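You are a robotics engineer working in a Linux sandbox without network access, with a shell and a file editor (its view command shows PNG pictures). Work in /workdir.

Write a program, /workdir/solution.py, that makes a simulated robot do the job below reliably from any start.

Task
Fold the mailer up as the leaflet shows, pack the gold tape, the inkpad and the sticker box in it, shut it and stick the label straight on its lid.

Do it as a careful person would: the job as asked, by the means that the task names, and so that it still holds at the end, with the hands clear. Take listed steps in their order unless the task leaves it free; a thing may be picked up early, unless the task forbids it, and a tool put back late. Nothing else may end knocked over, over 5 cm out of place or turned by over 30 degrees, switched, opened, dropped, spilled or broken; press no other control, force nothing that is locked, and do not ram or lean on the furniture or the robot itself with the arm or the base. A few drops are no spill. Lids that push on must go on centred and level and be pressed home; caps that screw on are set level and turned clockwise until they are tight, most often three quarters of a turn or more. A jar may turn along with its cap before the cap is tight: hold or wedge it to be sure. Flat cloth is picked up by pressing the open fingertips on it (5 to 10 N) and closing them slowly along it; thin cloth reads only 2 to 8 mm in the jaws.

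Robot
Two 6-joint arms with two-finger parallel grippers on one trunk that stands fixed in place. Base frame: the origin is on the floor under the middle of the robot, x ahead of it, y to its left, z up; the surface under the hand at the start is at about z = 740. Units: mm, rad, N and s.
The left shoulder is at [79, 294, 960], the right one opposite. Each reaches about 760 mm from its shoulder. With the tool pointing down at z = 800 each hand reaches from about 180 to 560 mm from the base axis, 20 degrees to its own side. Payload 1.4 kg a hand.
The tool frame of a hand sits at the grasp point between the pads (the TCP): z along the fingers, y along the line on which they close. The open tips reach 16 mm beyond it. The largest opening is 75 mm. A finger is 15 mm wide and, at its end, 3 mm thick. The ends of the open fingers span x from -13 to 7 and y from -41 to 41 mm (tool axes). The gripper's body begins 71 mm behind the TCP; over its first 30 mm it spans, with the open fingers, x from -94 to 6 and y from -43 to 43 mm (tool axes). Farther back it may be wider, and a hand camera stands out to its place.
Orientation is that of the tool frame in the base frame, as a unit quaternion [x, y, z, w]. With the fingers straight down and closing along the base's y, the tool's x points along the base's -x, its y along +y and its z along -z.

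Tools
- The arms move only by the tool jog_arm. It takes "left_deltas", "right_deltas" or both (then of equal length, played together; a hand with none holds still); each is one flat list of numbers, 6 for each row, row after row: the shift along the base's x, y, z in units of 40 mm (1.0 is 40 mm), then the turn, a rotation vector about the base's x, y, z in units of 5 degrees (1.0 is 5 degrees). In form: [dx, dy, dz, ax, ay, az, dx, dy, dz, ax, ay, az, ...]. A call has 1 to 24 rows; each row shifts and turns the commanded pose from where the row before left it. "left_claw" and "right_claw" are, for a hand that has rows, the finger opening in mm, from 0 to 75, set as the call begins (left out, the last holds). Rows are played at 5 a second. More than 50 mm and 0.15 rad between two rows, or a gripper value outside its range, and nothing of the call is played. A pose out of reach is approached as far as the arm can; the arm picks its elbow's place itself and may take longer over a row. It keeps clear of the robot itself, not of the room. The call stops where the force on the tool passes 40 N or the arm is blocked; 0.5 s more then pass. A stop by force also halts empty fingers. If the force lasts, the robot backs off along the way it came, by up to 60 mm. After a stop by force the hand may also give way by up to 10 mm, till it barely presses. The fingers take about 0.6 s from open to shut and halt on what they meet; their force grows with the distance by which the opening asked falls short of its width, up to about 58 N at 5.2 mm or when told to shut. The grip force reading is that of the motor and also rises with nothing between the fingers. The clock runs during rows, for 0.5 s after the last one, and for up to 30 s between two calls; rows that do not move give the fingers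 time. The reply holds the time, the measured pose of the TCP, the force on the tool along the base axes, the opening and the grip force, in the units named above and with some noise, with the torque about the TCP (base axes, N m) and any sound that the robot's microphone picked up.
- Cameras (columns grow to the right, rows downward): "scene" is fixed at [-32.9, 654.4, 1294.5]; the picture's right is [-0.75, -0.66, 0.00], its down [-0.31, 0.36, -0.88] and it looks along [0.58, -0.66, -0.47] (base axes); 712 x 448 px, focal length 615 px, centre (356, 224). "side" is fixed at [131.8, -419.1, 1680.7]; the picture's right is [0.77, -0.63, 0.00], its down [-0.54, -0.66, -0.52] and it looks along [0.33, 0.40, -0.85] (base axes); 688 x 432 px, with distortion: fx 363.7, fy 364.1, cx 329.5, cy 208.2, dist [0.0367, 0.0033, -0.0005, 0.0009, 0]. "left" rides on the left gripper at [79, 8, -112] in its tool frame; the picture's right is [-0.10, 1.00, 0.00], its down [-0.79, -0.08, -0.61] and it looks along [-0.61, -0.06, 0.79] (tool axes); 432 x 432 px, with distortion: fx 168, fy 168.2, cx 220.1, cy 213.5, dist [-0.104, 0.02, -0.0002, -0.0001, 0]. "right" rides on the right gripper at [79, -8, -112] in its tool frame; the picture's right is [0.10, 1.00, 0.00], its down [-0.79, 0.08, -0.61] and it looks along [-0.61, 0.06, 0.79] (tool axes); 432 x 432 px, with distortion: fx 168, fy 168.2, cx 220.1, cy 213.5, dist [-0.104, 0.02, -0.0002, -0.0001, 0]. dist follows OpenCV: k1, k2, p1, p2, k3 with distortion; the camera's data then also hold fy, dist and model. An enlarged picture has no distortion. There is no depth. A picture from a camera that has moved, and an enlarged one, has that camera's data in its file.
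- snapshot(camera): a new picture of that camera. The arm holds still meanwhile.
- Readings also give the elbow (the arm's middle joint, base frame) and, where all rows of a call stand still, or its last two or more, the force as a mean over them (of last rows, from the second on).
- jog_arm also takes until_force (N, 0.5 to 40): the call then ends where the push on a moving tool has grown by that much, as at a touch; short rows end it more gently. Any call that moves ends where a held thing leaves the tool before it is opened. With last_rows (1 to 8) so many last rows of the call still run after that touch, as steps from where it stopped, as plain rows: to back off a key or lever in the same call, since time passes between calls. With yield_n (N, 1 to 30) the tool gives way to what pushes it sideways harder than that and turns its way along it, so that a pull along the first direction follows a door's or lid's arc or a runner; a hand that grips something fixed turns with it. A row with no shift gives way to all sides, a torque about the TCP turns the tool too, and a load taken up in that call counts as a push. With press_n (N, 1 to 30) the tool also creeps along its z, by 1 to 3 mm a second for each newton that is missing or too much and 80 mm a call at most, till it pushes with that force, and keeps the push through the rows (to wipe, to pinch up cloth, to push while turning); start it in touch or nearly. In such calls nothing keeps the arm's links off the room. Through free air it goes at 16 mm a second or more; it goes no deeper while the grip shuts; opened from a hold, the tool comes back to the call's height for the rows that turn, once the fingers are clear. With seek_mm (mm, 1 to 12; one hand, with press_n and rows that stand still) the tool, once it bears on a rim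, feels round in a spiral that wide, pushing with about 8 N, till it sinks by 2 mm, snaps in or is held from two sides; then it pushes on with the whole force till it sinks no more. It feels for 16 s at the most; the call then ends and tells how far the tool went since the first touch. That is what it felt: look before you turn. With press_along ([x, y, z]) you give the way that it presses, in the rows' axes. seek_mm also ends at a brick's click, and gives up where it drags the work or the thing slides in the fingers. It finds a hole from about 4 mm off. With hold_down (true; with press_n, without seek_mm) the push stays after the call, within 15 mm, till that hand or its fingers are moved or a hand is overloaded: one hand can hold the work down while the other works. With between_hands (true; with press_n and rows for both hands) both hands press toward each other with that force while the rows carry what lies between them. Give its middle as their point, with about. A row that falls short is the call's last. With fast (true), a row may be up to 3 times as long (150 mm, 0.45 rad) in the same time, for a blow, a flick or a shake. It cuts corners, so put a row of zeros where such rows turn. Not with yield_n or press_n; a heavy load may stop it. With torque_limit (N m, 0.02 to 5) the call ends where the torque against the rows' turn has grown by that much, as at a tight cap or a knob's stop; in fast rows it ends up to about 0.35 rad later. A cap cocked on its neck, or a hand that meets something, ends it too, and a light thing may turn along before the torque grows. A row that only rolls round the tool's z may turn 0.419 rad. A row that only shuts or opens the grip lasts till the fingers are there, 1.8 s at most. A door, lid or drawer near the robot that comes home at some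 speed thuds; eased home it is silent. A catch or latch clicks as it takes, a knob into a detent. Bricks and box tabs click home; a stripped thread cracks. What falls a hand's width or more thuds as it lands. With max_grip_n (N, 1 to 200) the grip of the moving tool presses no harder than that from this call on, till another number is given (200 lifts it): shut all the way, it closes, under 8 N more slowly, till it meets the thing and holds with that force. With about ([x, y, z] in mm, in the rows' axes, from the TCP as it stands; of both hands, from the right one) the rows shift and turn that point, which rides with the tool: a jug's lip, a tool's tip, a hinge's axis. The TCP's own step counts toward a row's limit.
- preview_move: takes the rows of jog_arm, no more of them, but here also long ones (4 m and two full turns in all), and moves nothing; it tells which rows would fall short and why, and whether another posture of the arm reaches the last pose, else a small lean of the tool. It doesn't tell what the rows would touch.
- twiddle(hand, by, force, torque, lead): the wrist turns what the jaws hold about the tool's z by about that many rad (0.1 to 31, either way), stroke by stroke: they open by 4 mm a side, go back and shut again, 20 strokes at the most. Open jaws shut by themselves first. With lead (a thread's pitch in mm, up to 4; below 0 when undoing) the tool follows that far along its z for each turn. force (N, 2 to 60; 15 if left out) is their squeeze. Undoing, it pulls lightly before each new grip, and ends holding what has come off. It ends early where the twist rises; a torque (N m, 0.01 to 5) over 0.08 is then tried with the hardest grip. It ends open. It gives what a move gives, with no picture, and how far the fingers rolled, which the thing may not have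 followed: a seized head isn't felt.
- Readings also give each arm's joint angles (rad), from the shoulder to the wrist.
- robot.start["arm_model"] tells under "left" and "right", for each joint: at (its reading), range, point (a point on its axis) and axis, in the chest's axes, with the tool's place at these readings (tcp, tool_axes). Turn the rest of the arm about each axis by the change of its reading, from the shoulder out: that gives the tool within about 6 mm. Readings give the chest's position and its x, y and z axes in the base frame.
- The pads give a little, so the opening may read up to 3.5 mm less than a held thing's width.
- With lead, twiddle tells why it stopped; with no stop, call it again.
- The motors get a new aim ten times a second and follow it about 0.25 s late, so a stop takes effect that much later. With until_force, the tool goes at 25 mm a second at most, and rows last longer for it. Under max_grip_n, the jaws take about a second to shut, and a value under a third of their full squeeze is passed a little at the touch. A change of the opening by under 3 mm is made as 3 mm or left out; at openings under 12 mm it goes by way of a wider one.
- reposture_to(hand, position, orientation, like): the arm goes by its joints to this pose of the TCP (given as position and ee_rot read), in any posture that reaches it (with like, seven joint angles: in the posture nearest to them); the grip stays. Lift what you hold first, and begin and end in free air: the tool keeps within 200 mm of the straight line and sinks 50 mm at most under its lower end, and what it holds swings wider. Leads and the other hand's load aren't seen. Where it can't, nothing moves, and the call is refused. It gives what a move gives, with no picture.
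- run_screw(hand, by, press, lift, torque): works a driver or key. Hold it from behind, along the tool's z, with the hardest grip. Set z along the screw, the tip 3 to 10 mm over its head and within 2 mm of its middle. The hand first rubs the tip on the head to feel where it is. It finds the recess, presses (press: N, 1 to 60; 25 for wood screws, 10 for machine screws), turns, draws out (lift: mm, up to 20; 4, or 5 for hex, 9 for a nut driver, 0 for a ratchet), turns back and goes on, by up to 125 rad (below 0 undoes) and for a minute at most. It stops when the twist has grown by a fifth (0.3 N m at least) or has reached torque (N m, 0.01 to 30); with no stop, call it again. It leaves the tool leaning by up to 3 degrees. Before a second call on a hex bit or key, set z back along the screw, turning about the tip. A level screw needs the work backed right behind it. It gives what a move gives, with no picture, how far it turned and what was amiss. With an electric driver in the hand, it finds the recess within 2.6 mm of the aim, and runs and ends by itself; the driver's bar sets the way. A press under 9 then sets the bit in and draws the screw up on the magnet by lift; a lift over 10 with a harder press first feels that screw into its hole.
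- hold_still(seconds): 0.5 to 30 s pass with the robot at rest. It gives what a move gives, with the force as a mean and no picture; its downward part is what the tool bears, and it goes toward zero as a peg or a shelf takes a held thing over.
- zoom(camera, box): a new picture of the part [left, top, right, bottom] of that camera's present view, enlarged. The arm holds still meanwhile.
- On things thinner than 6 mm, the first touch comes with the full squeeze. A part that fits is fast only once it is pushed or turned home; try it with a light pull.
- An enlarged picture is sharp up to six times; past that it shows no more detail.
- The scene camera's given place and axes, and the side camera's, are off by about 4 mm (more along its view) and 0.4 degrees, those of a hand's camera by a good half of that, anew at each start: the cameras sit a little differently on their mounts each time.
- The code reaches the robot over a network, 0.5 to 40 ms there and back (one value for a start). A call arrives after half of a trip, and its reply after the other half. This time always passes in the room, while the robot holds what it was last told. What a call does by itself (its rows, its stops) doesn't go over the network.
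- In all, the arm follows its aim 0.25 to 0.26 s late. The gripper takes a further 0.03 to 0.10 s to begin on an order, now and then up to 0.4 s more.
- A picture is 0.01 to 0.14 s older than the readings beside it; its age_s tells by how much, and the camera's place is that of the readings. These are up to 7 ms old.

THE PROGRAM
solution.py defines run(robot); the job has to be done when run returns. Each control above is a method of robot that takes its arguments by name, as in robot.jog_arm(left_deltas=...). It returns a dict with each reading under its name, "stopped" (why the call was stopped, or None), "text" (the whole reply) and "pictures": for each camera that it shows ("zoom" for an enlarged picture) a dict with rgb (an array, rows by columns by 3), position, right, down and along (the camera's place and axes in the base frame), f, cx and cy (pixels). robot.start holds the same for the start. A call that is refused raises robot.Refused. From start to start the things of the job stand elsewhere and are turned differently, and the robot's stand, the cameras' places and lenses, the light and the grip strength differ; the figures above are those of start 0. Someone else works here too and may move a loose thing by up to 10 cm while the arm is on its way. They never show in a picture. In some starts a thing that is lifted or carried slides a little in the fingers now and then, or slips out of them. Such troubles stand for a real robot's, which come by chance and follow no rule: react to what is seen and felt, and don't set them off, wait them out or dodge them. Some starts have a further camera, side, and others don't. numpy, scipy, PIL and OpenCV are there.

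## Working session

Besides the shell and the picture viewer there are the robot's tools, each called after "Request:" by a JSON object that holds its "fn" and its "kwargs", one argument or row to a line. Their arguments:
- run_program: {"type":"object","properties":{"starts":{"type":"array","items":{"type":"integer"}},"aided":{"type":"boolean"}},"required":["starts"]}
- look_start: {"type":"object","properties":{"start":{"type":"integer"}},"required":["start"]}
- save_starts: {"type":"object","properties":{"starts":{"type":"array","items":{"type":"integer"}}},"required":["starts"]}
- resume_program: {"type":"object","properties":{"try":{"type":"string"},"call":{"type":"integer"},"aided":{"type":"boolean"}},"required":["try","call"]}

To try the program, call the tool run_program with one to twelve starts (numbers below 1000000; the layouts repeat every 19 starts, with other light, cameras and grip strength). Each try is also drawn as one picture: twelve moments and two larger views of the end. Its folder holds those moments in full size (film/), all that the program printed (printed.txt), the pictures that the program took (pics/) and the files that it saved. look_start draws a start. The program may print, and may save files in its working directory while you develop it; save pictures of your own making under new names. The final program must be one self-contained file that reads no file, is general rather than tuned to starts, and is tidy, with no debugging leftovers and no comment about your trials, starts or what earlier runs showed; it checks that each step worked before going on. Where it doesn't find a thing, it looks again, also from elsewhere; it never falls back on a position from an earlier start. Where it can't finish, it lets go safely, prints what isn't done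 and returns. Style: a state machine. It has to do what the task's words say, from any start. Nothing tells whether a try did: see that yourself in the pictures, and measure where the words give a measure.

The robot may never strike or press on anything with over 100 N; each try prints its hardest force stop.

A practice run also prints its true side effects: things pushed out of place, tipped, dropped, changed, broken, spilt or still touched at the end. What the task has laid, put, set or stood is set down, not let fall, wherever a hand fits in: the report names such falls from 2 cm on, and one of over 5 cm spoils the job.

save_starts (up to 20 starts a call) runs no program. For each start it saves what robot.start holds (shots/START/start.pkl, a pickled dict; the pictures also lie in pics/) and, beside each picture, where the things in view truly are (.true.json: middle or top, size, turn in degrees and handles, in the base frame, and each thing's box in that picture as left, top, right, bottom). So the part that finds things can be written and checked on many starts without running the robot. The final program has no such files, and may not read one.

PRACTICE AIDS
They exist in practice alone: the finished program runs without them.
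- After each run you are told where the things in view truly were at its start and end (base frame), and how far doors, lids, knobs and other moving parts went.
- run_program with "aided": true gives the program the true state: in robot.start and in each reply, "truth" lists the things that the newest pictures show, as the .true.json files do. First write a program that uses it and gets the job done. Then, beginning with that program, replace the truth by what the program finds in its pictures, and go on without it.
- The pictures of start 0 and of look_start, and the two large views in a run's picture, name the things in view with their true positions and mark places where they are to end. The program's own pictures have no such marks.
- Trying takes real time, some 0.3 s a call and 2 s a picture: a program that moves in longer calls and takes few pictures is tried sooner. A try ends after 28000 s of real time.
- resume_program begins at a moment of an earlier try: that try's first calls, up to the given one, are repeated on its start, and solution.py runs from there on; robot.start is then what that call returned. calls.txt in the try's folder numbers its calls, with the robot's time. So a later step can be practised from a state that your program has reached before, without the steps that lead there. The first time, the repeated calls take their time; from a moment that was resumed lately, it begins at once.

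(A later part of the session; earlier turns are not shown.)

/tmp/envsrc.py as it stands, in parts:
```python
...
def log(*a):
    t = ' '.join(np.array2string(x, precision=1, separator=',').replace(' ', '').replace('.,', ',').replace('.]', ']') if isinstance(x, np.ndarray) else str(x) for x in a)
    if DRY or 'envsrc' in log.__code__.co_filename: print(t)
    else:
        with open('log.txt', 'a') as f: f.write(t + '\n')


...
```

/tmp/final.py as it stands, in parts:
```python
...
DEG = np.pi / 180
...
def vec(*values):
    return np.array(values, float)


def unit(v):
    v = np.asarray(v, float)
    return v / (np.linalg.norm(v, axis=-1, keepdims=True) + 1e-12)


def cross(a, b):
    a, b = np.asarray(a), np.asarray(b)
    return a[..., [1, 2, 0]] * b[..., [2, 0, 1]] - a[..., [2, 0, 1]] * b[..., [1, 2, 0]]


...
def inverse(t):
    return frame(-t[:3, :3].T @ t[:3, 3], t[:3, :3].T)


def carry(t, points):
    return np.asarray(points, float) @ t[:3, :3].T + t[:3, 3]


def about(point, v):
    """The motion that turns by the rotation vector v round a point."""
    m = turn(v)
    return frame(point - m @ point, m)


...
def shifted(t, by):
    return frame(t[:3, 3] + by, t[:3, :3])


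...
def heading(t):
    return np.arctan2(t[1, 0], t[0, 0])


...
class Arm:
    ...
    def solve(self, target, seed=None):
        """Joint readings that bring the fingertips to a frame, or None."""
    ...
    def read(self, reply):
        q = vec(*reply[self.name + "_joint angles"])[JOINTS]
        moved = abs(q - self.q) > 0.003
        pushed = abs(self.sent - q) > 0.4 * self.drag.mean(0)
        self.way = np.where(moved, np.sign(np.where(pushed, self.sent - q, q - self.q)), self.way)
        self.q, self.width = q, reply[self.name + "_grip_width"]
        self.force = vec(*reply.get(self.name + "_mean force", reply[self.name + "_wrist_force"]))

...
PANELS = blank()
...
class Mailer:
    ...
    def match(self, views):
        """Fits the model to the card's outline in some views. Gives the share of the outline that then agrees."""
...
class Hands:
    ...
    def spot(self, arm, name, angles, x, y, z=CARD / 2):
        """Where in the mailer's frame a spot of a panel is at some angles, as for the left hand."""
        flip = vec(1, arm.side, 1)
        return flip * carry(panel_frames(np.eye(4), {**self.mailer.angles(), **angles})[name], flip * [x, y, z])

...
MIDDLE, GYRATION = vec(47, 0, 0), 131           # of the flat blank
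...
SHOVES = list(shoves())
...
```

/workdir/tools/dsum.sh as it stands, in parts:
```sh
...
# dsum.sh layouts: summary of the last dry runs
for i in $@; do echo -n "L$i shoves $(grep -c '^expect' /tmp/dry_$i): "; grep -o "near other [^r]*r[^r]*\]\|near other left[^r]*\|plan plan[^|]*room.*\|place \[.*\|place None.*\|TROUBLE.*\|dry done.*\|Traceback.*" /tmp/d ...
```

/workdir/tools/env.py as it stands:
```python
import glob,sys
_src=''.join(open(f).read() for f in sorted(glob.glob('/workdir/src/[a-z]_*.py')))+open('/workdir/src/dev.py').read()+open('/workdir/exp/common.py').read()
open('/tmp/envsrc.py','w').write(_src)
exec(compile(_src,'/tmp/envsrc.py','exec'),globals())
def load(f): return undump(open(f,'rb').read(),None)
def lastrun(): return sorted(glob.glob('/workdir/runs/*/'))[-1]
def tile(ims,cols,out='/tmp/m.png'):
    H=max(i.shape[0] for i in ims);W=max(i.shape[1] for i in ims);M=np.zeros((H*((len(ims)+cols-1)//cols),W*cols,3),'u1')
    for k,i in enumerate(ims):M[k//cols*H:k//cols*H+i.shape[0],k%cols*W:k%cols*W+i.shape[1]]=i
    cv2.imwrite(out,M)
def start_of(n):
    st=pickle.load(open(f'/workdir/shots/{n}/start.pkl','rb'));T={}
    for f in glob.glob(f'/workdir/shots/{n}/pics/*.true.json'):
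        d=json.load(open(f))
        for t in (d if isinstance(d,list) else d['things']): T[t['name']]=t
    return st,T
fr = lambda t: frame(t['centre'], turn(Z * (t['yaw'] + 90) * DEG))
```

```bash
cd /workdir; f(){ grep -v "gauge\|^touch down\|^peel lag\|^    " runs/102_start$1/log.txt | cut -c1-${3:-170} | sed -n "$2"; }; echo 104; f 104 '/== right_wing/,$p' | head -50; echo; echo 105; f 105 '/== raise_walls/,$p' | head -40
```

```text
104
== right_wing 622 t 1108
place [455,35,0] -1.2
#635 saw 0.81   at [454,38,0] err [-1.3,-2.7,0.8]
#641 twisted RW=81 [454,38,753,0,0]
#648 held lid=-5 RW=147 [455,39,753,1,0]
#656 saw 0.87 lid=-1 RW=87  at [454,44,0] err [-1.7,-2.6,0.2]
== place_box 658 t 1196
plan plan_stick r [22] room -0 card 5
== flap 658 t 1196
#662 saw 0.89   at [454,44,0] err [-1.9,-1.9,-0]
#669 saw 0.84 lid=5 flap=77 lid=5(1) at [454,44,0] err [-0.4,-2.5,-0.2]
lid by hand 1.7
== lid 669 t 1214
#675 handed  [456,43,756,0,3]
#679 118 back=90 flap=130 [456,43,753,0,0]
#685 saw 0.75  flap=130(123) at [456,43,0] err [-2.1,-2.8,-0.3]
#687 cranked lid=74 flap=125 LW=88 [452,47,753,0,0]
#689 saw 0.88   at [452,47,0] err [-2.3,-3.7,-0.9]
#692 taken over lid=77 flap=128 [452,47,753,-1,0]
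#695 out lid=80 flap=98 [456,46,753,-3,0]
#697 down lid=92 flap=88 [456,46,753,-3,0]
#699 pressed  [456,46,753,-3,0]
#705 saw 0.94  lid=92(86) LW=89(84) at [456,46,-3] err [-1.7,-2.2,0.1]
== peel_label 705 t 1263
#709 label 1.14@-163 [-1.8,-1.4,0,-0.5]
#723 label 0.20@0 [-3.9,21,-68,4.5]
label off [-7.8,-6.9,0] -0.0
#725 peeled [349,-310,895,-97,862,927] [410,-282,789,-93] [337.4,-280,919.2]
== lay_label 725 t 1300
no plan plan_stick r [(-inf, ('reach', 0), [22.0])] (-inf, ('reach', 0), [42.0])
TROUBLE <run_path>.Trouble: the right hand has no room for this lay_label:2745 approach:1415 <lambda>:2745 plan_stick:2713 choose:1220
#736 saw 0.90  LW=89(84) at [456,46,-3] err [-1.3,-3,-0.1]
== lay_label1 736 t 1315
no plan plan_stick r [(-inf, ('reach', 0), [22.0])] (-inf, ('reach', 0), [42.0])
TROUBLE <run_path>.Trouble: the right hand has no room for this lay_label:2745 approach:1415 <lambda>:2745 plan_stick:2713 choose:1220
#747 saw 0.87  LW=89(84) at [456,46,-3] err [-1.1,-2.8,-0]
== lay_label2 747 t 1327
no plan plan_stick r [(-inf, ('reach', 0), [22.0])] (-inf, ('reach', 0), [42.0])
TROUBLE <run_path>.Trouble: the right hand has no room for this lay_label:2745 approach:1415 <lambda>:2745 plan_stick:2713 choose:1220
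#758 saw 0.83  LW=89(83) at [456,46,-3] err [-0.9,-3.4,-0]
== lay_label3 758 t 1338
no plan plan_stick r [(-inf, ('reach', 0), [22.0])] (-inf, ('reach', 0), [42.0])
TROUBLE <run_path>.Trouble: the right hand has no room for this lay_label:2745 approach:1415 <lambda>:2745 plan_stick:2713 choose:1220
#769 saw 0.86  LW=89(84) at [456,46,-3] err [-1,-3.2,0]

105
== raise_walls 100 t 151
#104 saw 0.85   at [403,43,-6] err [0.7,0.3,0.5]
#109 saw 0.87   at [403,43,-6] err [0.1,0.1,0.4]
#116 saw 0.89   at [403,43,-6] err [0.9,-0.2,0.6]
#135 flicked front=5 back=40 [416,42,787,-6,40]
#137 saw 0.92 front=1 back=10 back=10(-0) at [404,43,-6] err [0.4,0.6,0.5]
hoist [45,25,62]
#151 saw 0.89 front=94 back=38  at [420,39,-6] err [0.2,-0.5,0.1]
place [380,65,-12] 4.0
#160 saw 0.91   at [394,55,-13] err [-0.4,-0.2,0.1]
== front_wall 160 t 290
#166 saw 0.66 front=60  at [394,55,-13] err [0.4,0.5,0.1]
#173 saw 0.36  front=60(41) at [394,55,-13] err [4.6,-4.6,2.2]
plan plan_bend l [-24,10,0] room -3 board 0
#190 bent 141 F 18.0 front=143 LFE=-18 RFE=-18 [394,55,753,-13,0]
#194 saw 0.86 front=85 LFE=-6 RFE=-6  at [394,55,-13] err [1.2,0.3,-0.2]
== back_wall 195 t 348
no plan plan_back l [(-inf, ('reach', 0), [30.0, 172.0, 143.0])] (-inf, ('reach', 0), [45.0, 172.0, 143.0])
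TROUBLE <run_path>.Trouble: the left hand has no room for this set_back:1998 plan_back:1959 choose:1220
#206 saw 0.89   at [394,55,-13] err [1.1,0.2,-0]
== back_wall1 206 t 366
no plan plan_back l [(-inf, ('reach', 0), [30.0, 172.0, 143.0])] (-inf, ('reach', 0), [45.0, 172.0, 143.0])
TROUBLE <run_path>.Trouble: the left hand has no room for this set_back:1998 plan_back:1959 choose:1220
#217 saw 0.88   at [394,55,-13] err [1,0.2,-0.1]
== back_wall2 217 t 378
no plan plan_back l [(-inf, ('reach', 0), [30.0, 172.0, 143.0])] (-inf, ('reach', 0), [45.0, 172.0, 143.0])
TROUBLE <run_path>.Trouble: the left hand has no room for this set_back:1998 plan_back:1959 choose:1220
#228 saw 0.88   at [394,55,-13] err [0.5,-0.2,-0.1]
== back_wall3 228 t 391
no plan plan_back l [(-inf, ('reach', 0), [30.0, 172.0, 143.0])] (-inf, ('reach', 0), [45.0, 172.0, 143.0])
TROUBLE <run_path>.Trouble: the left hand has no room for this set_back:1998 plan_back:1959 choose:1220
#239 saw 0.89   at [394,55,-13] err [0.7,-0.1,-0.1]
```

```bash
cd /workdir; f(){ grep -v "gauge\|^touch down\|^peel lag\|^    " runs/102_start$1/log.txt | cut -c1-${3:-170} | sed -n "$2"; }; echo 108; f 108 '/== back_wall /,/== left_ears/p' | head -20;  f 108 '/== find_goods/,$p' | head -80
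```

```text
108
== back_wall 147 t 237
#164 saw 0.84  front=83(64) LFE=-0(-7) at [430,-5,0] err [0.5,0.3,0.3]
no plan plan_overbend r [(-inf, ('reach', 0), [50.0, -70.0, 15.0])] (-16.0, ('table', 2), [58.0, -90.0, 15.0])
TROUBLE <run_path>.Trouble: the right hand has no room for this set_back:2011 plan_overbend:1975 choose:1220
#175 saw 0.91  LFE=-0(-7) at [430,-5,0] err [0.7,0.6,0.4]
== back_wall1 175 t 289
#190 saw 0.93 lid=7 LBE=-3 front=83(76) LFE=-0(-7) at [424,-13,0] err [1.3,1.8,-0.5]
#195 overbent back=149 lid=-6 RBE=-29 RO=0 [423,-13,753,-1,0]
#204 saw 0.90 lid=1 LBE=-13 LFE=-0(-4) at [433,-7,3] err [1.8,0.9,-0.2]
== left_ears 204 t 348
== find_goods 414 t 688
#416 gold tape 0.52@-8 0.63@3 0.40@18 [-7.3,2.4,0.3,-0]
#416 inkpad 0.97@-147 0.43@1 0.28@51 [-0.6,1,0,-0.2]
#416 sticker box 1.16@-220 0.43@-1 0.26@37 [0.6,1.8,0,-0]
== turn_box 416 t 693
no plan plan_lay l [(-19.0, ('card', 2), [-3.0, -44.0, -90.0, 5.0])] (-10.0, ('card', 2), [-6.0, -40.0, -82.0, 9.0])
place [480,20,52] 3.0
plan stand_by r [-130,170,110,-45] room -4 joints 0
#430 saw 0.95   at [476,16,52] err [0.6,2.3,-0.7]
== first_good 431 t 727
lies [268.7,-106.5] [287.9,125.1]
#433 gold tape 0.79@2 1.19@9 0.46@18 [-1.3,4.4,0.3,-0]
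#441 gold tape 0.51@-23 0.37@3 [9.8,-5.2,-12,-0]
#443 gold tape 0.42@4 0.60@16 0.43@23 [44.7,-20.4,-14.7,-0]
no plan plan_pick l [] 0
TROUBLE <run_path>.Trouble: the left hand has no room for this pack:2466 pick:2425 sight:2411 plan_pick:2303 choose:1220
#455 saw 0.94   at [476,16,52] err [0.6,1.9,-0.2]
== first_good1 455 t 770
lies [267.4,-125.7] [286.6,144.3]
#459 gold tape 0.52@-23 0.35@4 0.11@19 [8.9,-3.7,-12,-0]
#461 gold tape 0.51@-23 0.38@2 0.13@18 [9.6,-4.5,-12,-0]
#468 gold tape 1.48@-58 [1.7,3.1,0,0]
#470 gold tape 1.38@-57 [2.7,2.6,0,0]
gold tape width 38.4 [-30,35,0,68]
   ! 476 stopped in row 7 (left hand): the held thing left the tool; the commanded pose is now the measured one
TROUBLE <run_path>.Trouble: the gold tape has slipped out of the fingers pack:2467 lay:2441 check_hold:2421
plan stand_by r [-130,170,110,-45] room -3 joints 0
#490 saw 0.90   at [476,16,52] err [0.5,2.3,-0.2]
== first_good2 490 t 842
#493 gold tape 1.17@-225 [5,-1.7,-5,-0]
lies [-3.6,-39.1] [23.4,59]
== second_good 493 t 851
lies [301.5,106.4] [324.4,129.2]
#497 inkpad 1.14@-144 [1.8,1.7,0,1.2]
inkpad width 33.6 [26.2,18,0,62]
#507 saw 0.87   at [476,17,51] err [1.8,1.9,0.5]
#512 inkpad 0.80@-257 [2.8,-0.1,-3,-0.8]
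lies [-3.9,3.3] [21,20.4]
== third_good 512 t 893
lies [285.5,192] [308.8,215.3]
#515 sticker box 1.29@-221 [-0.2,-0.2,0,0.6]
sticker box width 43.2 [-34.4,18,0,72]
#523 saw 0.92   at [476,17,51] err [0.9,1.1,0.2]
#529 sticker box 0.37@-290 [5.8,-2.1,-3,0.4]
lies [-3.8,49.7] [25.9,71.8]
== left_wing 529 t 931
place [430,80,0] 4.3
no plan plan_grip r [(-42.0, ('aim', 3), [42.0, 15.0])] (-42.0, ('aim', 3), [42.0, 15.0])
   ! 535 right hand out of reach, approached as far as the arm can: row 13 (row 13: the arm would meet the other arm; short by 8.0 mm and 0.052 rad)
TROUBLE <run_path>.Trouble: a move was out of reach fold_wing:2532 grip_front:2059 slide:2076 grip_front:2068 follow:1391 glide:443 play:428 send:352 fall_short:377
plan stand_by r [-130,170,110,-45] room -2 joints 0
#547 saw 0.31  LW=1(49) at [432,68,7] err [45.2,-30.3,91.2]
== left_wing1 547 t 973
place [480,20,0] -0.6
no plan plan_grip r [] 0
no plan plan_grip r [] 0
TROUBLE <run_path>.Trouble: the right hand has no room for this fold_wing:2532 grip_front:2059 slide:2076 grip_front:2061 plan_grip:2049 choose:1220
no plan stand_by r [(-inf, ('reach', 0), [-50.0, 200.0, 140.0, -25.0])] (-inf, ('reach', 0), [30.0, 200.0, 140.0, -25.0])
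#560 saw 0.12   at [432,68,7] err [48.6,-18.3,111.5]
== left_wing2 560 t 1018
place None -inf
no plan plan_wing l [(-inf, ('reach', 0), [50.0, 154.0, 82.0])] (-inf, ('reach', 0), [60.0, 160.0, 82.0])
TROUBLE <run_path>.Trouble: the left hand has no room for this fold_wing:2529 place_for:2032 <lambda>:2529 plan_wing:2504 choose:1220
no plan stand_by r [(-inf, ('reach', 0), [-50.0, 200.0, 140.0, -25.0])] (-inf, ('reach', 0), [30.0, 200.0, 140.0, -25.0])
#572 saw 0.11   at [432,68,7] err [51.4,-8.9,113.6]
== left_wing3 572 t 1062
```

```bash
cd /workdir; for s in 112 96; do echo $s; grep "^placed\|^expect\|^shove plan\|TROUBLE\|^touch down\|^ *!" runs/102_start$s/log.txt | sed -n '1,150p' | sed 's/shove plan/P/; s/^expect \[[^]]*\]/E/; s/placed//; s/touch down/td/; s/ edge.*//; s/TROUBLE.*/TROUBLE/; s/\.[0-9]//g' | cut -c1-60 | tr '\n' ' ' | cut -c1-2300; echo; done
```

```text
112
 [526,42,118] P 943 E [187,-104,0] 3  [525,16,112] P 843 td 2 E [218,74,0] 9  [552,9,87] P 807 E [-102,76,0] 1  [551,20,85] P 758 td 2 E [-102,76,0] 7  [542,70,68] P 702 td 2 E [-47,176,0] 7  [554,106,50] P 932 td 2 E [47,176,0] 9  [555,57,77] P 797 td 2 E [247,-42,0] 2  [545,36,78] P 738 td 2 E [-102,76,0] 5  [541,78,65] P 738 td 2 E [-102,28,0] 3  [548,106,59] P 812 td 2 E [247,42,0] 4  [528,63,65] P 594 td 2 E [-102,28,0] 3  [536,93,58] P 644 td 2 E [-102,76,0] 3  [545,116,51] P 722 E [47,176,0] 2  [545,102,58] P 746 E [247,42,0] 1 TROUBLE  [542,89,57] P 738 td 2 E [247,42,0] 3  [530,74,63] P 600 E [-47,176,0] 3  [536,91,55] P 628 td 2 E [-102,76,0] 2  [543,105,50] P 726 E [187,104,0] 1  [541,96,52] P 726 E [47,176,0] 1  [541,88,55] P 741 E [247,42,0] 3  [528,71,62] P 579 td 2 E [-102,28,0] 2  [535,93,57] P 644 td 2 E [-102,76,0] 3  [544,115,50] P 722 E [47,176,0] 2  [544,102,56] P 747 E [247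,42,0] 1  [540,89,56] P 729 E [-102,76,0] 1  [542,96,54] P 726 E [47,176,0] 1  [542,89,57] P 737 E [247,42,0] 3  [530,72,64] P 600 E [-47,176,0] 3 TROUBLE  [538,87,55] P 695 E [-47,176,0] 2  [545,98,49] P 738 E [47,176,0] 2  [544,85,56] P 792 E [247,42,0] 3  [528,55,60] P 664 td 2 E [-102,28,0] 5  [542,97,50] P 726 E [47,176,0] 1  [542,90,54] P 793 E [47,176,0] 1  [543,83,57] P 783 E [47,176,0] 4  [546,58,69] P 780 td 2 E [-102,76,0] 5  [554,95,58] P 826 E [247,42,0] 5  [538,61,67] P 695 td 2 E [-102,76,0] 7  [555,111,51] P 920 E [187,104,0] 1  [553,101,52] P 876 E [47,176,0] 8  [554,50,78] P 795 E [247,-42,0] 2  [544,30,79] P 739 td 2 E [-102,76,0] 6 TROUBLE  [542,78,63] P 745 td 2 

96
 [552,5,155] P 1003 td 4 E [165,121,0] 5  [567,25,143] P 909 td 2 E [-47,176,0] 9  [527,51,121] P 756 td 3 E [187,-104,0] 9  [526,30,117] P 743 td 3 E [187,-104,0] 8  [525,14,114] P 720 td 3 E [247,-42,0] 7  [530,-6,109] P 694 td 2 E [-102,76,0] 8  [508,48,92] P 589 td 2 E [247,-42,0] 10  [501,19,85] P 561 td 3 E [218,74,0] 9  [526,6,63] P 457 td 2 E [-72,-134,0] 9  [478,36,45] P 306 td 2 E [-72,-134,0] 6  [451,75,30] P 196 td 2 E [165,121,0] 10  [459,5,4] P 190 td 2 E [30,197,0] 1  [459,-5,6] P 190 td 2 E [72,134,0] 1  [460,-11,5] P 190 td 2 E [-72,-134,0] 1 TROUBLE  [464,0,2] TROUBLE    ! 469 stopped in row 4 (left hand): the held thing left t    ! 484 heard: click    ! 567 stopped in row 4 (right hand): the held thing left     ! 582 heard: click 
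```

```bash
cd /workdir; cat > /tmp/sd.py <<'EOF'
import re,sys,glob,numpy as np
def T(p):
    a=np.radians(p[2]);return np.array([[np.cos(a),-np.sin(a),p[0]],[np.sin(a),np.cos(a),p[1]],[0,0,1]])
num=lambda s:np.array([float(x) for x in s.split(',')])
rows=[]
for f in sorted(glob.glob('/workdir/runs/102_start*/log.txt')):
    cur=None;E=None
    for l in open(f):
        m=re.match(r'placed \[([^]]*)\]',l)
        if m:
            p=num(m[1])
            if E is not None:
                B=np.linalg.inv(T(cur));sp=np.r_[E[1][:2],1];M=np.array([47,0,1.])
                e,a=B@T(E[0]),B@T(p);ang=lambda t:np.degrees(np.arctan2(t[1,0],t[0,0]))
                rows.append((f[23:26].strip('/'),cur,E[1][:2],E[2],(e@sp-sp)[:2],(a@sp-sp)[:2],(e@M-M)[:2],(a@M-M)[:2],ang(e),ang(a),(T(cur)@sp)[:2]))
            cur=p;E=None
        m=re.match(r'expect \[([^]]*)\] \[([^]]*)\] (\d+)',l)
        if m:E=(num(m[1]),num(m[2]),int(m[3]))
r=lambda v:','.join('%d'%x for x in np.round(v))
for x in sorted(rows,key=lambda x:(x[2][0],abs(x[2][1]))):
    if x[3]>=4: print(x[0],'spot',r(x[2]),'@',r(x[10]),'n',x[3],'spot exp',r(x[4]),'got',r(x[5]),'| mid',r(x[6]),'got',r(x[7]),'| ang %d got %d'%(x[8],x[9]))
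EOF
python3 /tmp/sd.py
```

```text
103 spot -102,-28 @ 229,79 n 4 spot exp 50,24 got 58,12 | mid 52,15 got 59,9 | ang -3 got -1
106 spot -102,28 @ 231,21 n 4 spot exp 55,10 got 54,10 | mid 52,-2 got 52,-3 | ang -4 got -4
110 spot -102,-28 @ 227,13 n 4 spot exp 50,25 got 56,14 | mid 52,16 got 57,8 | ang -3 got -2
112 spot -102,28 @ 454,-20 n 5 spot exp 57,42 got 50,26 | mid 48,12 got 43,1 | ang -11 got -9
112 spot -102,28 @ 498,-66 n 8 spot exp 94,60 got 94,47 | mid 77,13 got 79,5 | ang -19 got -16
112 spot -102,76 @ 467,-75 n 7 spot exp 82,54 got 75,38 | mid 48,8 got 48,0 | ang -19 got -16
112 spot -102,76 @ 451,-49 n 5 spot exp 57,41 got 61,34 | mid 34,8 got 39,1 | ang -13 got -13
112 spot -102,76 @ 440,-11 n 5 spot exp 57,42 got 54,24 | mid 34,8 got 36,-4 | ang -13 got -11
112 spot -102,76 @ 430,-4 n 7 spot exp 81,53 got 78,29 | mid 48,8 got 51,-10 | ang -19 got -16
112 spot -102,76 @ 451,-56 n 6 spot exp 69,48 got 72,36 | mid 41,8 got 45,-2 | ang -16 got -16
112 spot -102,76 @ 417,-11 n 8 spot exp 95,59 got 84,30 | mid 55,8 got 55,-11 | ang -22 got -17
96 spot -102,76 @ 494,-128 n 8 spot exp 95,59 got 87,31 | mid 55,8 got 57,-11 | ang -22 got -17
97 spot -102,-76 @ 520,125 n 10 spot exp 122,-67 got 110,-38 | mid 69,-7 got 71,12 | ang 27 got 21
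104 spot -72,-135 @ 472,-153 n 9 spot exp 0,126 got 2,129 | mid 40,76 got 44,75 | ang -20 got -22
105 spot -72,135 @ 496,211 n 5 spot exp -35,-60 got -21,-57 | mid -6,-26 got 5,-28 | ang 14 got 12
96 spot -72,-135 @ 616,-117 n 9 spot exp -52,114 got -34,87 | mid -5,49 got 3,42 | ang -25 got -18
96 spot -72,-135 @ 523,-109 n 6 spot exp -40,74 got -24,69 | mid -6,33 got 6,34 | ang -17 got -14
97 spot -72,135 @ 492,195 n 10 spot exp -54,-128 got -28,-110 | mid -5,-55 got 16,-52 | ang 28 got 23
104 spot -47,176 @ 219,173 n 5 spot exp 70,4 got 77,8 | mid 27,-13 got 33,-9 | ang -13 got -13
105 spot -47,-176 @ 251,121 n 9 spot exp 122,-26 got 125,-12 | mid 38,-2 got 44,11 | ang 25 got 24
105 spot -47,-176 @ 273,-107 n 5 spot exp 70,-4 got 69,1 | mid 27,13 got 28,17 | ang 13 got 12
112 spot -47,176 @ 362,90 n 7 spot exp 96,25 got 96,8 | mid 31,4 got 36,-13 | ang -19 got -18
112 spot -47,176 @ 352,103 n 8 spot exp 108,25 got 108,6 | mid 34,2 got 38,-16 | ang -22 got -21
96 spot -47,176 @ 499,-143 n 9 spot exp 122,26 got 117,8 | mid 39,3 got 44,-14 | ang -25 got -21
97 spot -47,-176 @ 249,109 n 9 spot exp 122,-26 got 128,-15 | mid 38,-3 got 45,8 | ang 25 got 24
99 spot -47,-176 @ 217,-202 n 5 spot exp 70,-4 got 71,-4 | mid 27,13 got 37,10 | ang 13 got 10
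105 spot 47,176 @ 557,150 n 7 spot exp -96,-7 got -95,-15 | mid -35,4 got -33,-4 | ang 20 got 20
112 spot 47,176 @ 449,255 n 9 spot exp -124,-16 got -123,-30 | mid -46,3 got -43,-10 | ang 26 got 27
112 spot 47,176 @ 420,218 n 4 spot exp -56,0 got -58,-10 | mid -20,4 got -20,-6 | ang 11 got 12
112 spot 47,176 @ 443,246 n 8 spot exp -110,-11 got -121,-28 | mid -41,3 got -45,-11 | ang 23 got 25
112 spot 47,176 @ 420,193 n 6 spot exp -83,-4 got -83,-15 | mid -30,4 got -29,-7 | ang 17 got 17
112 spot 47,176 @ 462,268 n 4 spot exp -56,0 got -56,-9 | mid -20,4 got -19,-5 | ang 11 got 12
112 spot 47,176 @ 427,223 n 5 spot exp -70,-2 got -70,-10 | mid -25,4 got -24,-4 | ang 14 got 15
97 spot 47,176 @ 517,-170 n 10 spot exp -129,-52 got -99,-26 | mid -44,-29 got -38,-15 | ang 29 got 20
104 spot 165,121 @ 366,190 n 6 spot exp 38,-75 got 23,-73 | mid 7,-34 got -4,-39 | ang -17 got -14
96 spot 165,121 @ 352,-36 n 5 spot exp 33,-62 got 17,-63 | mid 6,-28 got -6,-35 | ang -14 got -12
96 spot 165,121 @ 533,263 n 10 spot exp -7,-140 got 9,-149 | mid -46,-83 got -32,-85 | ang -23 got -25
96 spot 187,-104 @ 520,266 n 9 spot exp -122,-34 got -25,-1 | mid -68,14 got -18,8 | ang -23 got -4
96 spot 187,-104 @ 534,244 n 8 spot exp -107,-33 got -19,-1 | mid -60,11 got -13,6 | ang -20 got -3
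104 spot 218,74 @ 310,224 n 10 spot exp 18,-138 got -5,-130 | mid 4,-46 got -20,-48 | ang -28 got -25
105 spot 218,-74 @ 317,-107 n 7 spot exp 10,97 got -4,98 | mid -6,34 got -19,39 | ang 19 got 18
112 spot 218,74 @ 372,189 n 9 spot exp 6,-125 got -6,-124 | mid -9,-44 got -22,-43 | ang -25 got -25
96 spot 218,74 @ 445,243 n 9 spot exp 19,-124 got 1,-112 | mid 4,-42 got -14,-44 | ang -25 got -21
97 spot 218,-74 @ 306,-114 n 7 spot exp 10,97 got -2,105 | mid -5,35 got -18,40 | ang 20 got 20
97 spot 218,-74 @ 544,-174 n 4 spot exp 2,56 got 6,66 | mid -9,22 got -6,28 | ang 11 got 12
97 spot 247,8 @ 337,-218 n 10 spot exp -110,87 got -77,27 | mid -93,13 got -73,-9 | ang 21 got 10
112 spot 247,42 @ 638,340 n 4 spot exp -53,21 got -53,19 | mid -46,-2 got -48,0 | ang 6 got 5
112 spot 247,42 @ 648,327 n 5 spot exp -49,50 got -47,34 | mid -36,8 got -37,3 | ang 12 got 9
112 spot 247,42 @ 639,326 n 4 spot exp -53,20 got -52,19 | mid -47,-2 got -47,-1 | ang 6 got 5
112 spot 247,42 @ 640,344 n 4 spot exp -52,21 got -49,18 | mid -46,-2 got -44,1 | ang 6 got 5
96 spot 247,-42 @ 463,257 n 7 spot exp -72,-67 got -26,-16 | mid -50,-9 got -22,0 | ang -17 got -4
96 spot 247,-42 @ 541,297 n 10 spot exp -108,-89 got -35,-21 | mid -72,-9 got -29,2 | ang -24 got -6
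```

View /workdir/runs/102_start112/film.png

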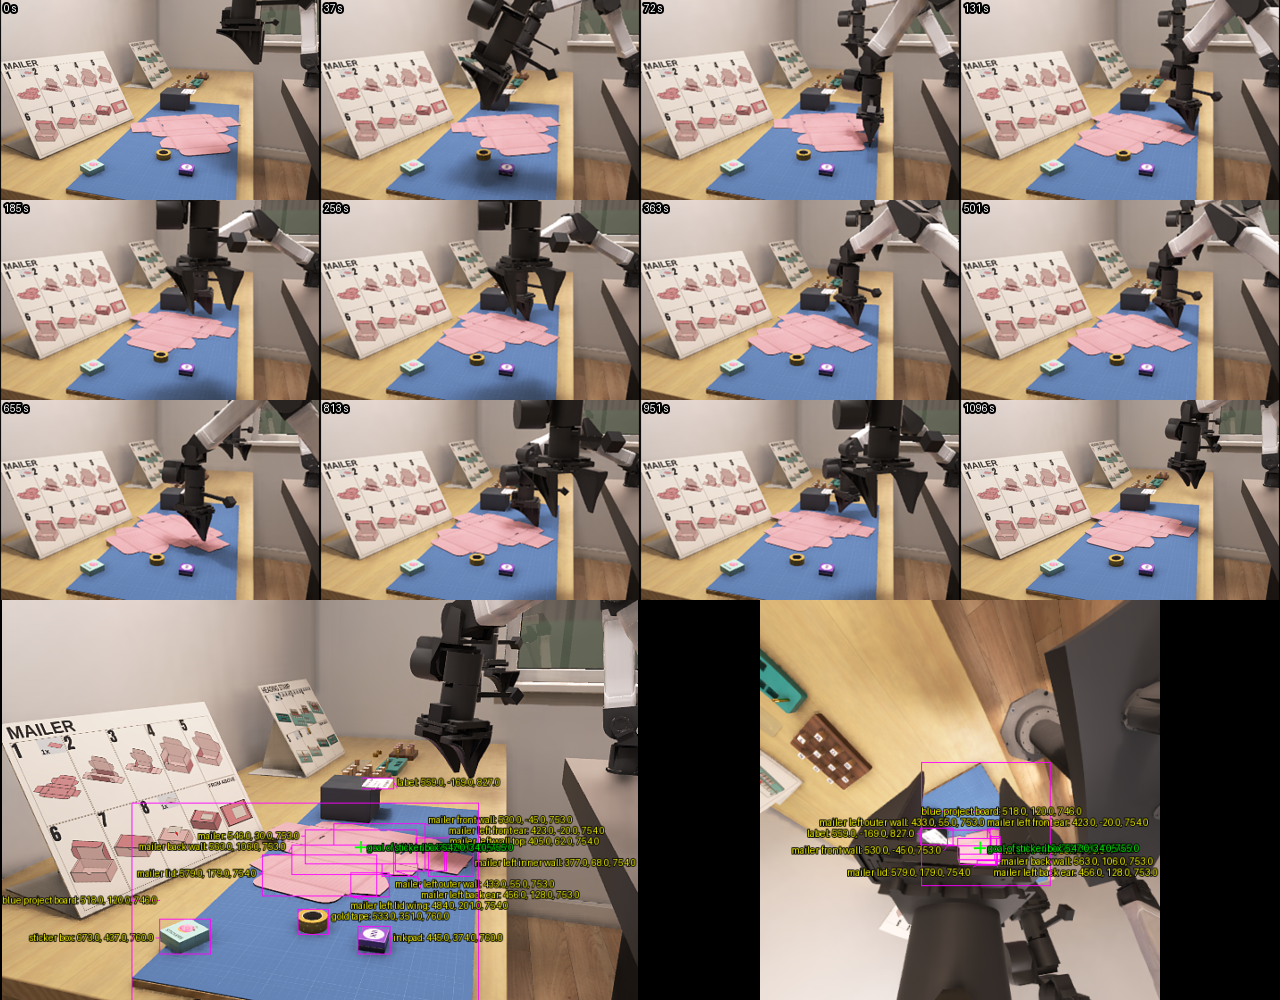

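```bash
cd /workdir; cat > /tmp/sf.py <<'EOF'
import io,contextlib
with contextlib.redirect_stdout(io.StringIO()): exec(open('/tmp/sd.py').read())
data=rows
exec(open('/workdir/tools/env.py').read())
from scipy.optimize import least_squares
D=[]
for x in data:
    c=[(np.linalg.norm((carry(s.motions[x[3]],s.spot)-s.spot)[:2]-x[4]),k) for k,s in enumerate(SHOVES) if np.linalg.norm(s.spot[:2]-x[2])<1]
    e,k=min(c)
    if e<6 and abs(x[2][0]-187)>1: D.append((x,SHOVES[k],k%3-1))
def sim(sh,n,mu,M,G,extra):
    track=[carry(m,sh.spot) for m in sh.motions[:n+1]]; track.append(track[-1]+(extra)*unit(track[-1]-track[-2])) if extra>0 else track.__setitem__(-1,track[-1]+extra*unit(track[-1]-track[-2]))
    P=np.vstack([np.linspace(a,b,4,False) for a,b in zip(track,track[1:])]+[track[-1]]); t=np.eye(4); nn=sh.inward; tt=cross(Z,nn)
    for a,b in zip(P,P[1:]):
        p=carry(inverse(t),a); d=t[:3,:3].T@(b-a); r=cross(Z,p-M); A=np.eye(3)+np.outer(r,r)/G**2; f=np.linalg.solve(A,d)
        if abs(f@tt)>mu*(f@nn):
            f=nn+mu*np.sign(f@tt)*tt; f=f*(d@nn)/((A@f)@nn)
        t=t@shifted(about(M,Z*(r@f)/G**2),f)
    return t
def res(v,show=False):
    out=[]
    for x,sh,sk in D:
        t=sim(sh,x[3],v[0],vec(v[1],0,0),v[2],v[3]); m=(carry(t,MIDDLE)-MIDDLE)[:2]; e=np.r_[x[7]-m,(x[9]-heading(t)/DEG)*2.3]; out+=list(e)
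        if show and np.linalg.norm(e)>10: print(x[0],x[2],'n',x[3],'skew',sk,'err',e.round())
    return np.array(out)
for mu0 in (.05,.2):
    r=least_squares(res,[mu0,47,131,2],loss='soft_l1',f_scale=3,diff_step=1e-2,x_scale=[.05,5,5,2]); print(len(D),r.x.round(2),'median',np.median(abs(r.fun)).round(1),'rms',np.sqrt((r.fun**2).mean()).round(1))
print('old',np.median(abs(res([1,47,131,0]))).round(1)); res(r.x,True)
print('skews used',np.bincount([d[2]+1 for d in D]))
EOF
python3 /tmp/sf.py
```

```text
101 [  0.1  39.5 136.7   1.2] median 2.1 rms 5.8
101 [  0.1  39.5 136.7   1.2] median 2.1 rms 5.8
old 2.7
104 [ -72.  -134.7] n 9 skew -1 err [19. -4.  2.]
104 [218.   74.5] n 10 skew 1 err [-14.   1.   3.]
105 [218.  -74.5] n 7 skew 0 err [-13.   1.  -2.]
107 [-102.3  -76. ] n 3 skew 1 err [14.  6.  3.]
112 [218.   74.5] n 9 skew 0 err [-12.   4.  -2.]
112 [ 47. 176.] n 8 skew -1 err [-4. -8.  7.]
96 [247. -42.] n 7 skew 1 err [32.  2. 19.]
96 [247. -42.] n 10 skew 1 err [47.  1. 28.]
96 [218.   74.5] n 9 skew 1 err [-9.  0.  6.]
96 [ -72.  -134.7] n 9 skew 1 err [ -1. -11.  10.]
97 [ 47. 176.] n 10 skew 1 err [ 15.   4. -19.]
97 [247.   8.] n 10 skew -1 err [ 21. -11. -10.]
97 [218.  -74.5] n 7 skew 0 err [-12.   3.   2.]
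97 [-72.  134.7] n 10 skew -1 err [10.  6. -6.]
99 [ -47. -176.] n 5 skew 1 err [10.  1. -8.]
99 [-102.3  -28. ] n 2 skew 1 err [ 7.  6. -6.]
skews used [38 10 53]
```

```bash
cd /workdir; cat > /tmp/o.py <<'EOF'
exec(open('/workdir/tools/env.py').read())
for n in ('flap','left wing','left front ear','left back ear','left inner','front'): print(n,PANELS[n].outline.round(1).tolist())
EOF
python3 /tmp/o.py; f(){ grep -v "gauge\|^touch down\|^peel lag\|^    " runs/102_start$1/log.txt | cut -c1-${3:-170} | sed -n "$2"; }; f 96 '/== arrange1/,/== left_wall/p' | grep -v "saw" | head -24; grep -n "def room" -A8 src/b_arm.py; grep -n "def solve" -A32 src/b_arm.py; grep -n "def track" -A48 src/d_sight.py
```

```text
flap [[202.3, -74.5], [227.0, -74.5], [234.6, -72.7], [240.8, -68.2], [245.0, -62.0], [247.0, -54.5], [247.0, 54.5], [245.0, 62.0], [240.8, 68.2], [234.6, 72.7], [227.0, 74.5], [202.3, 74.5]]
left wing [[195.4, 79.4], [181.2, 121.1], [147.5, 121.1], [133.0, 113.4], [117.8, 102.3], [108.0, 90.5], [105.0, 79.4]]
left front ear [[-54.5, 87.4], [-54.5, 130.5], [-58.5, 134.7], [-85.0, 134.7], [-98.6, 109.0], [-100.4, 87.4]]
left back ear [[100.4, 87.4], [98.6, 109.0], [85.0, 134.7], [58.5, 134.7], [54.5, 130.5], [54.5, 87.4]]
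left inner [[48.5, 148.5], [45.8, 197.5], [-45.8, 197.5], [-48.5, 148.5]]
front [[-92.1, -4.2], [-94.5, -7.8], [-98.1, -10.2], [-102.3, -11.0], [-102.3, -87.4], [-51.5, -87.4], [-51.5, 87.4], [-102.3, 87.4], [-102.3, 11.0], [-98.1, 10.2], [-94.5, 7.8], [-92.1, 4.2], [-91.3, 0.0]]
== arrange1 245 t 390
placed [464.3,0.4,2.5] edge 46
plan plan_hold r [92.5,15,-89.5,43] room -2 aim 1
== raise_walls 245 t 390
plan plan_hold r [92.4,15,-89.4,43] room -3 aim 1
plan plan_hold r [92.3,15,-89.3,43] room -3 aim 1
#283 flicked front=5 back=41 RO=2 [479,3,788,2,41]
hoist [45,25,62]
place [405,-10,0] 5.7
== front_wall 309 t 512
#336 bent 146 F 18.0 front=141 LFE=-13 RFE=-13 [406,-7,753,0,0]
== back_wall 341 t 559
#363 overbent back=149 lid=-4 RBE=-32 [413,-15,753,-1,0]
== left_ears 372 t 620
place [405,20,0] 4.6
no plan plan_bend l [(-4895.0, ('joints', 10), [0.0, 0.0, 0.0])] (-3633.0, ('joints', 10), [12.0, 5.0, 6.0])
TROUBLE <run_path>.Trouble: the left hand has no room for this fold_ears:2180 fold_ear:2092 plan_ear:2089 plan_bend:1534 choose:1220
== left_ears1 399 t 681
place [405,20,0] 5.2
#426 bent 141 F 1.2 back=79 LBE=136 [404,21,753,0,0]
#441 bent 148 F 1.6 LFE=151 LBE=80 [404,20,753,0,0]
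#451 righted front=90 lid=5 [404,20,756,0,3]
== left_wall 453 t 804
124:    def room(self, q):
125-        """How far the nearest joint is from its end."""
126-        return min((q - self.limits[:, 0]).min(), (self.limits[:, 1] - q).min())
127-
128-    @staticmethod
129-    def solids(t, width):
130-        """The hand's convex parts at frame t, each as (frame, planes, corners)."""
131-        parts = [(t, *solid) for solid in BODY]
132-        for side in (1, -1):
105:    def solve(self, target, seed=None):
106-        """Joint readings that bring the fingertips to a frame, or None."""
107-        if seed is None:
108-            wrist = carry(target, [-44, 0, -185]) - self.points[0]
109-            swing = -self.side * np.arctan2(wrist[1], wrist[0])
110-            seed = vec(swing, 0.6, 1.4, 0.8, 1.57, wrapped(self.side * turn_of(target[:3, :3] @ DOWN)[2] + swing))
111-        angles = seed + self.error(seed, 0)
112-        for _ in range(14):
113-            t, axes, points = self.linkage(angles)
114-            miss = np.r_[target[:3, 3] - t[:3, 3], 200 * turn_of(target[:3, :3] @ t[:3, :3].T)]
115-            if abs(miss).max() < 0.03:
116-                q = angles - self.error(angles - self.error(angles, 0), 0)
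117-                return q if self.room(q) > 0.04 else None
118-            j = np.vstack([cross(axes, t[:3, 3] - points).T, 200 * axes.T])
119-            step = np.linalg.solve(j.T @ j + 4 * np.eye(6), j.T @ miss)
120-            angles = angles + step * min(1, 0.5 / abs(step).max())
121-            angles = np.clip(angles, self.limits[:, 0] - 0.1, self.limits[:, 1] + 0.1)
122-        return None
123-
124-    def room(self, q):
125-        """How far the nearest joint is from its end."""
126-        return min((q - self.limits[:, 0]).min(), (self.limits[:, 1] - q).min())
127-
128-    @staticmethod
129-    def solids(t, width):
130-        """The hand's convex parts at frame t, each as (frame, planes, corners)."""
131-        parts = [(t, *solid) for solid in BODY]
132-        for side in (1, -1):
133-            finger = t @ frame(side * width / 2 * Y, np.diag([1.0, side, 1.0]))
134-            parts += [(finger, *solid) for solid in FINGER]
135-        return parts
136-
137-    def read(self, reply):
283:    def track(self, views, slid):
284-        """Follows the mailer from where it was thought to be, searching wider while the fit is poor."""
285-        belief, fits = self.belief, []
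286-        mean, cov = belief.mean, belief.cov
287-        for wider, enough in ((0, 0.7), (1, 0.7), (2.5, 0.35), (5.5, 0)):
288-            belief.mean, belief.cov = mean.copy(), cov.copy()
289-            belief.loosen("place", vec(1, 1, 0.5) * (slid + 12 * wider))
290-            belief.reset("level", np.zeros(3), vec(0.5, 0.4, 0.4) * (0.1 if self.angle("back") < 20 else 1))
291-            for name in set(HINGES) - self.locked:
292-                belief.loosen(name, 3 + 8 * (wider % 5) if self.angle(name) > 8 else min(slid / 4, 0.8))
293-            for view in views:
294-                view.update()
295-            self.search(views)
296-            fits.append((self.match(views) - 0.03 * min(wider, 3), belief.mean, belief.cov))
297-            if max(fit[0] for fit in fits) > enough:
298-                break
299-        share, belief.mean, belief.cov = max(fits, key=lambda fit: fit[0])
300-        return share
301-
302-    def gauge(self, views, hinge, low, high):
303-        """The angle, of a range, at which a panel's cut edge lies on a grey line that runs beside pink. Also how well."""
304-        pinks = [np.clip(np.log(cv2.GaussianBlur(view.rgb, (0, 0), 0.8) + 8) @ vec(1, -1, 0), 0.1, 0.5).astype(np.float32)
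305-                 for view in views]
306-        rim, normals, cut = RIMS[hinge]
307-        angles, merits = np.arange(low, high + 1, 2.0), []
308-        for angle in angles:
309-            frames = panel_frames(self.frame, {**self.angles(), hinge: angle})
310-            points, outward = carry(frames[hinge], rim[cut]), normals[cut] @ frames[hinge][:3, :3].T
311-            marks = []
312-            for view, pink in zip(views, pinks):
313-                sight, pixels = unit(points - view.eye), view.project(points)
314-                seen = ((sight * outward).sum(1) < -0.3) & view.shows(pixels) & ~view.hidden(points)
315-                seen &= card_depth(frames, view.eye, sight, HINGES.index(hinge)) > np.linalg.norm(points - view.eye, axis=1) - 3
316-                across = unit(cross(cross(frames[hinge][:3, 2], outward), sight))
317-                line = view.sample(view.project(points[:, None] + across[:, None] * vec(-3.5, -0.7, 0, 0.7, 3.5)[:, None]), pink)
318-                marks += list((0.3 * line[:, [0, 4]].min(1) + 0.7 * line[:, [0, 4]].max(1) - line[:, 1:4].mean(1))[seen])
319-            merits.append(sum(marks) / (len(marks) + 6))
320-        merits = np.convolve(merits, [0.25, 0.5, 0.25], "same")
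321-        self.merits = merits  #DEV
322-        return angles[np.argmax(merits)], merits.max()
323-
324-
325-def find_edges(view, pink, pixels, normals, reach):
326-    """For each pixel, how far along its normal the pink ends, and whether it does within reach."""
327-    steps = np.arange(-reach.max() - 3, reach.max() + 3.01, 0.5)
328-    line = pixels[:, None] + normals[:, None] * steps[:, None]
329-    sums = np.cumsum(view.sample(line, pink), 1)
330-    drop = 2 * sums[:, 6:-6] - sums[:, :-12] - sums[:, 12:]
331-    steps = steps[6:-6] + 0.25
```

```bash
cd /workdir; sed -n 180,282p src/d_sight.py; grep -n "def before" -A22 exp/common.py; ls runs/102_start108/v5*.pkl | tr '\n' ' '
```

```text
            keep = abs(sight[:, 2]) > 0.15
            owners.append(np.full(keep.sum(), k))
            points.append(carry(t, local[keep]))
            outward.append(across[keep] @ t[:3, :3].T)
            tangents.append(along[keep] @ t[:3, :3].T)
        owners, points, outward, tangents = map(np.concatenate, (owners, points, outward, tangents))
        distance = np.linalg.norm(points - view.eye, axis=1)
        pixel = (distance / view.focal[0])[:, None]
        good = view.shows(view.project(points), 5) & ~view.hidden(points)
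        for inset in (0, 2):
            good &= card_depth(frames, view.eye, unit(points - inset * pixel * outward - view.eye), owners) > distance - 3
        clear = np.ones(len(points), bool)
        for reach in (1.5, 4):
            clear &= np.isinf(card_depth(frames, view.eye, unit(points + reach * pixel * outward - view.eye), owners))
        good &= clear
        return owners[good], points[good], outward[good], tangents[good]

    def slopes(self, view, frames, owners, points, normals):
        """Change of each point's pixel along its normal with each number of the belief."""
        gradient = view.gradient(points, normals)
        slopes = -np.c_[gradient, cross(points - view.eye, gradient)] @ view.sway()
        blocks, base = self.belief.blocks, frames[None]
        moment = cross(points - base[:3, 3], gradient) * DEG
        slopes[:, blocks["place"]] = np.c_[gradient[:, :2], moment[:, 2]]
        slopes[:, blocks["level"]] = np.c_[gradient[:, 2], moment @ base[:3, :2]]
        for k, name in enumerate(PANELS):
            mine = owners == k
            while name and mine.any():
                panel, t = PANELS[name], frames[name]
                swing = cross(t[:3, :3] @ panel.axis, points[mine] - carry(t, panel.pivot))
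                slopes[mine, blocks[name].start] = (swing * gradient[mine]).sum(1) * DEG
                name = panel.parent
        return slopes

    def search(self, views, rounds=6, count=60):
        """Roughly finds the place and angles, of those in doubt, at which the card best covers the pink in some views."""
        belief, random = self.belief, np.random.default_rng(0)
        numbers = np.concatenate([np.r_[belief.blocks[name]] for name in ["place"] + HINGES])
        fine = vec(2.5, 2.5, 1.5, *[4] * len(HINGES))
        spread = np.sqrt(np.diag(belief.cov))[numbers]
        numbers, fine, spread = (values[spread > fine] for values in (numbers, fine, spread))
        if not len(numbers):
            return
        votes = [np.select([is_pink(view.rgb, glare=False), is_pink(view.rgb), view.rgb.max(2) > 75], [1, 0.4, -1]) for view in views]
        votes = [cv2.resize(vote, None, fx=1 / 3, fy=1 / 3, interpolation=cv2.INTER_AREA) for vote in votes]
        prior = belief.mean[numbers]

        def merit(guess):
            belief.mean[numbers] = guess
            frames = self.frames()
            points = np.vstack([carry(frames[name], LOOPS[name]) for name in HINGES])
            total = -(((guess - prior) / spread) ** 2).sum() / 2
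            for view, vote in zip(views, votes):
                cover = np.zeros(vote.shape, np.uint8)
                for loop in np.split(((view.project(points) - 1) / 3 * 8).astype(np.int32), LOOP_ENDS):
                    cv2.fillPoly(cover, [loop], 1, shift=3)
                total += vote[cover > 0].sum() / 8
            return total

        guesses = prior + spread * random.standard_normal((2 * count, len(prior)))
        for _ in range(rounds):
            best = guesses[np.argsort([-merit(guess) for guess in guesses])[:count // 6]]
            guesses = best.mean(0) + (best.std(0) + fine / 4) * random.standard_normal((count, len(prior)))
            guesses[:2] = best[0], best.mean(0)
        belief.mean[numbers] = best[:4].mean(0)
        belief.cov[numbers] = belief.cov[:, numbers] = 0
        belief.cov[numbers, numbers] = fine ** 2

    def misses(self, view, pink, shrink):
        """Where a view shows the card's outline: slopes, offsets and scatter of the points found, and the count sought."""
        frames = self.frames()
        owners, points, outward, tangents = self.edges(view, frames)
        if len(points) < 8:
            return np.zeros((0, len(self.belief.mean))), np.zeros(0), np.zeros(0), [0]
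        pixels = view.project(points)
        normals = unit((view.project(points + tangents) - pixels)[:, ::-1] * [1, -1])
        normals *= np.sign(((view.project(points + outward) - pixels) * normals).sum(1))[:, None]
        slopes = self.slopes(view, frames, owners, points, normals)
        doubt = np.sqrt(((slopes @ self.belief.cov) * slopes).sum(1))
        reach = np.clip(2.5 * doubt, 0, 36) * shrink + 3
        offsets, found = find_edges(view, pink, pixels, normals, reach)
        view.marks = pixels, offsets, found  #DEV
        return slopes[found], offsets[found], np.maximum(0.7, (reach - 3) / 5)[found], [len(points)]

    def match(self, views):
        """Fits the model to the card's outline in some views. Gives the share of the outline that then agrees."""
        belief = self.belief
        prior, stiffness = belief.mean.copy(), np.linalg.inv(belief.cov)
        pinks = [is_pink(cv2.GaussianBlur(view.rgb, (0, 0), 0.6), True).astype(np.float32) for view in views]
        for shrink in (1, 0.8, 0.6, 0.4, 0.25, 0.12, 0, 0):
            a, b, scale, sought = map(np.concatenate, zip(*[self.misses(*pair, shrink) for pair in zip(views, pinks)]))
            step = np.zeros(len(prior))
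            for _ in range(6):
                weights = 1 / (scale ** 2 + (b - a @ step) ** 2) / 4
                curvature = stiffness + a.T @ (a * weights[:, None])
                step = np.linalg.solve(curvature, a.T @ (weights * b) + stiffness @ (prior - belief.mean))
            belief.mean = belief.mean + step
            for view in views:
                view.update()
        belief.cov = np.linalg.inv(curvature)
        belief.cov = (belief.cov + belief.cov.T) / 2
        return (abs(b - a @ step) < 1.5).sum() / (sought.sum() + 10)

19:    def before(s, views):
20-        keep = [v.rgb for v in views]
21-        for v in views: v.rgb = v.rgb.astype('u1')
22-        dump((views, s.mailer, s.robot.truths[-len(views):]), f'v{s.robot.n}.pkl')
23-        for v, k in zip(views, keep): v.rgb = k
24-    def report(s, views, seen):
25-        s.robot.truth = sum(s.robot.truths[-len(views):], [])
26-        A, m = s.truth()
27-        log('#%d' % s.robot.n, 'saw', '%.2f' % seen, s.brief(A), ' '.join(f'{SHORT[n]}={a:.0f}({s.mailer.angle(n):.0f})' for n, a in A.items() if abs(s.mailer.angle(n) - a) > 3.5), *(['at', s.belief['place']] if m is None else ['at', m[[0, 1, 3]], 'err', s.belief['place'] - m[[0, 1, 3]]]))
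28-    def brief(s, A):
29-        old = s.__dict__.setdefault('told', {}); new = {n: a for n, a in A.items() if abs(a - old.get(n, 0)) > 2}; old.update(new)
30-        return ' '.join(f'{SHORT[n]}={a:.0f}' for n, a in new.items())
31-    def W(s, a, level=0):
32-        M = inverse(s.mailer.frame)
33-        if level <= s.LOUD: log('    ', a.name[0], (M @ a.hand())[:3, 3].round(), 'miss', (M[:3, :3] @ (a.hand()[:3, 3] - a.goal()[:3, 3])).round(), 'F', a.force.round(), 'w', a.width)
34-    def L(s, tag, arm):
35-        for c in ('scene', 'side')[:1 + ('side' in s.fixed)]: s.close_up(c, arm.hand()[:3, 3] + 20 * X, 90)
36-        s.robot.truth = sum(s.robot.truths[-2:], []); T, A = truth_of(s.robot.truth)
37-        log('#%d' % s.robot.n, tag, *[vec(*t['centre'], t['yaw'], *t['foot_top_z'][:2 * (n == 'label')]) for n, t in T.items() if 'label' in n], arm.hand()[:3, 3])
38-    STOP = None
39-    def entering(s, name):
40-        n = s.__dict__.setdefault('entries', Counter()); s.__dict__.setdefault('failures', Counter())
41-        s.mark(name.replace(' ', '_') + ('%d' % n[name] if n[name] else '')); n[name] += 1
runs/102_start108/v507.pkl runs/102_start108/v523.pkl runs/102_start108/v547.pkl runs/102_start108/v550.pkl runs/102_start108/v560.pkl runs/102_start108/v563.pkl runs/102_start108/v572.pkl 
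```

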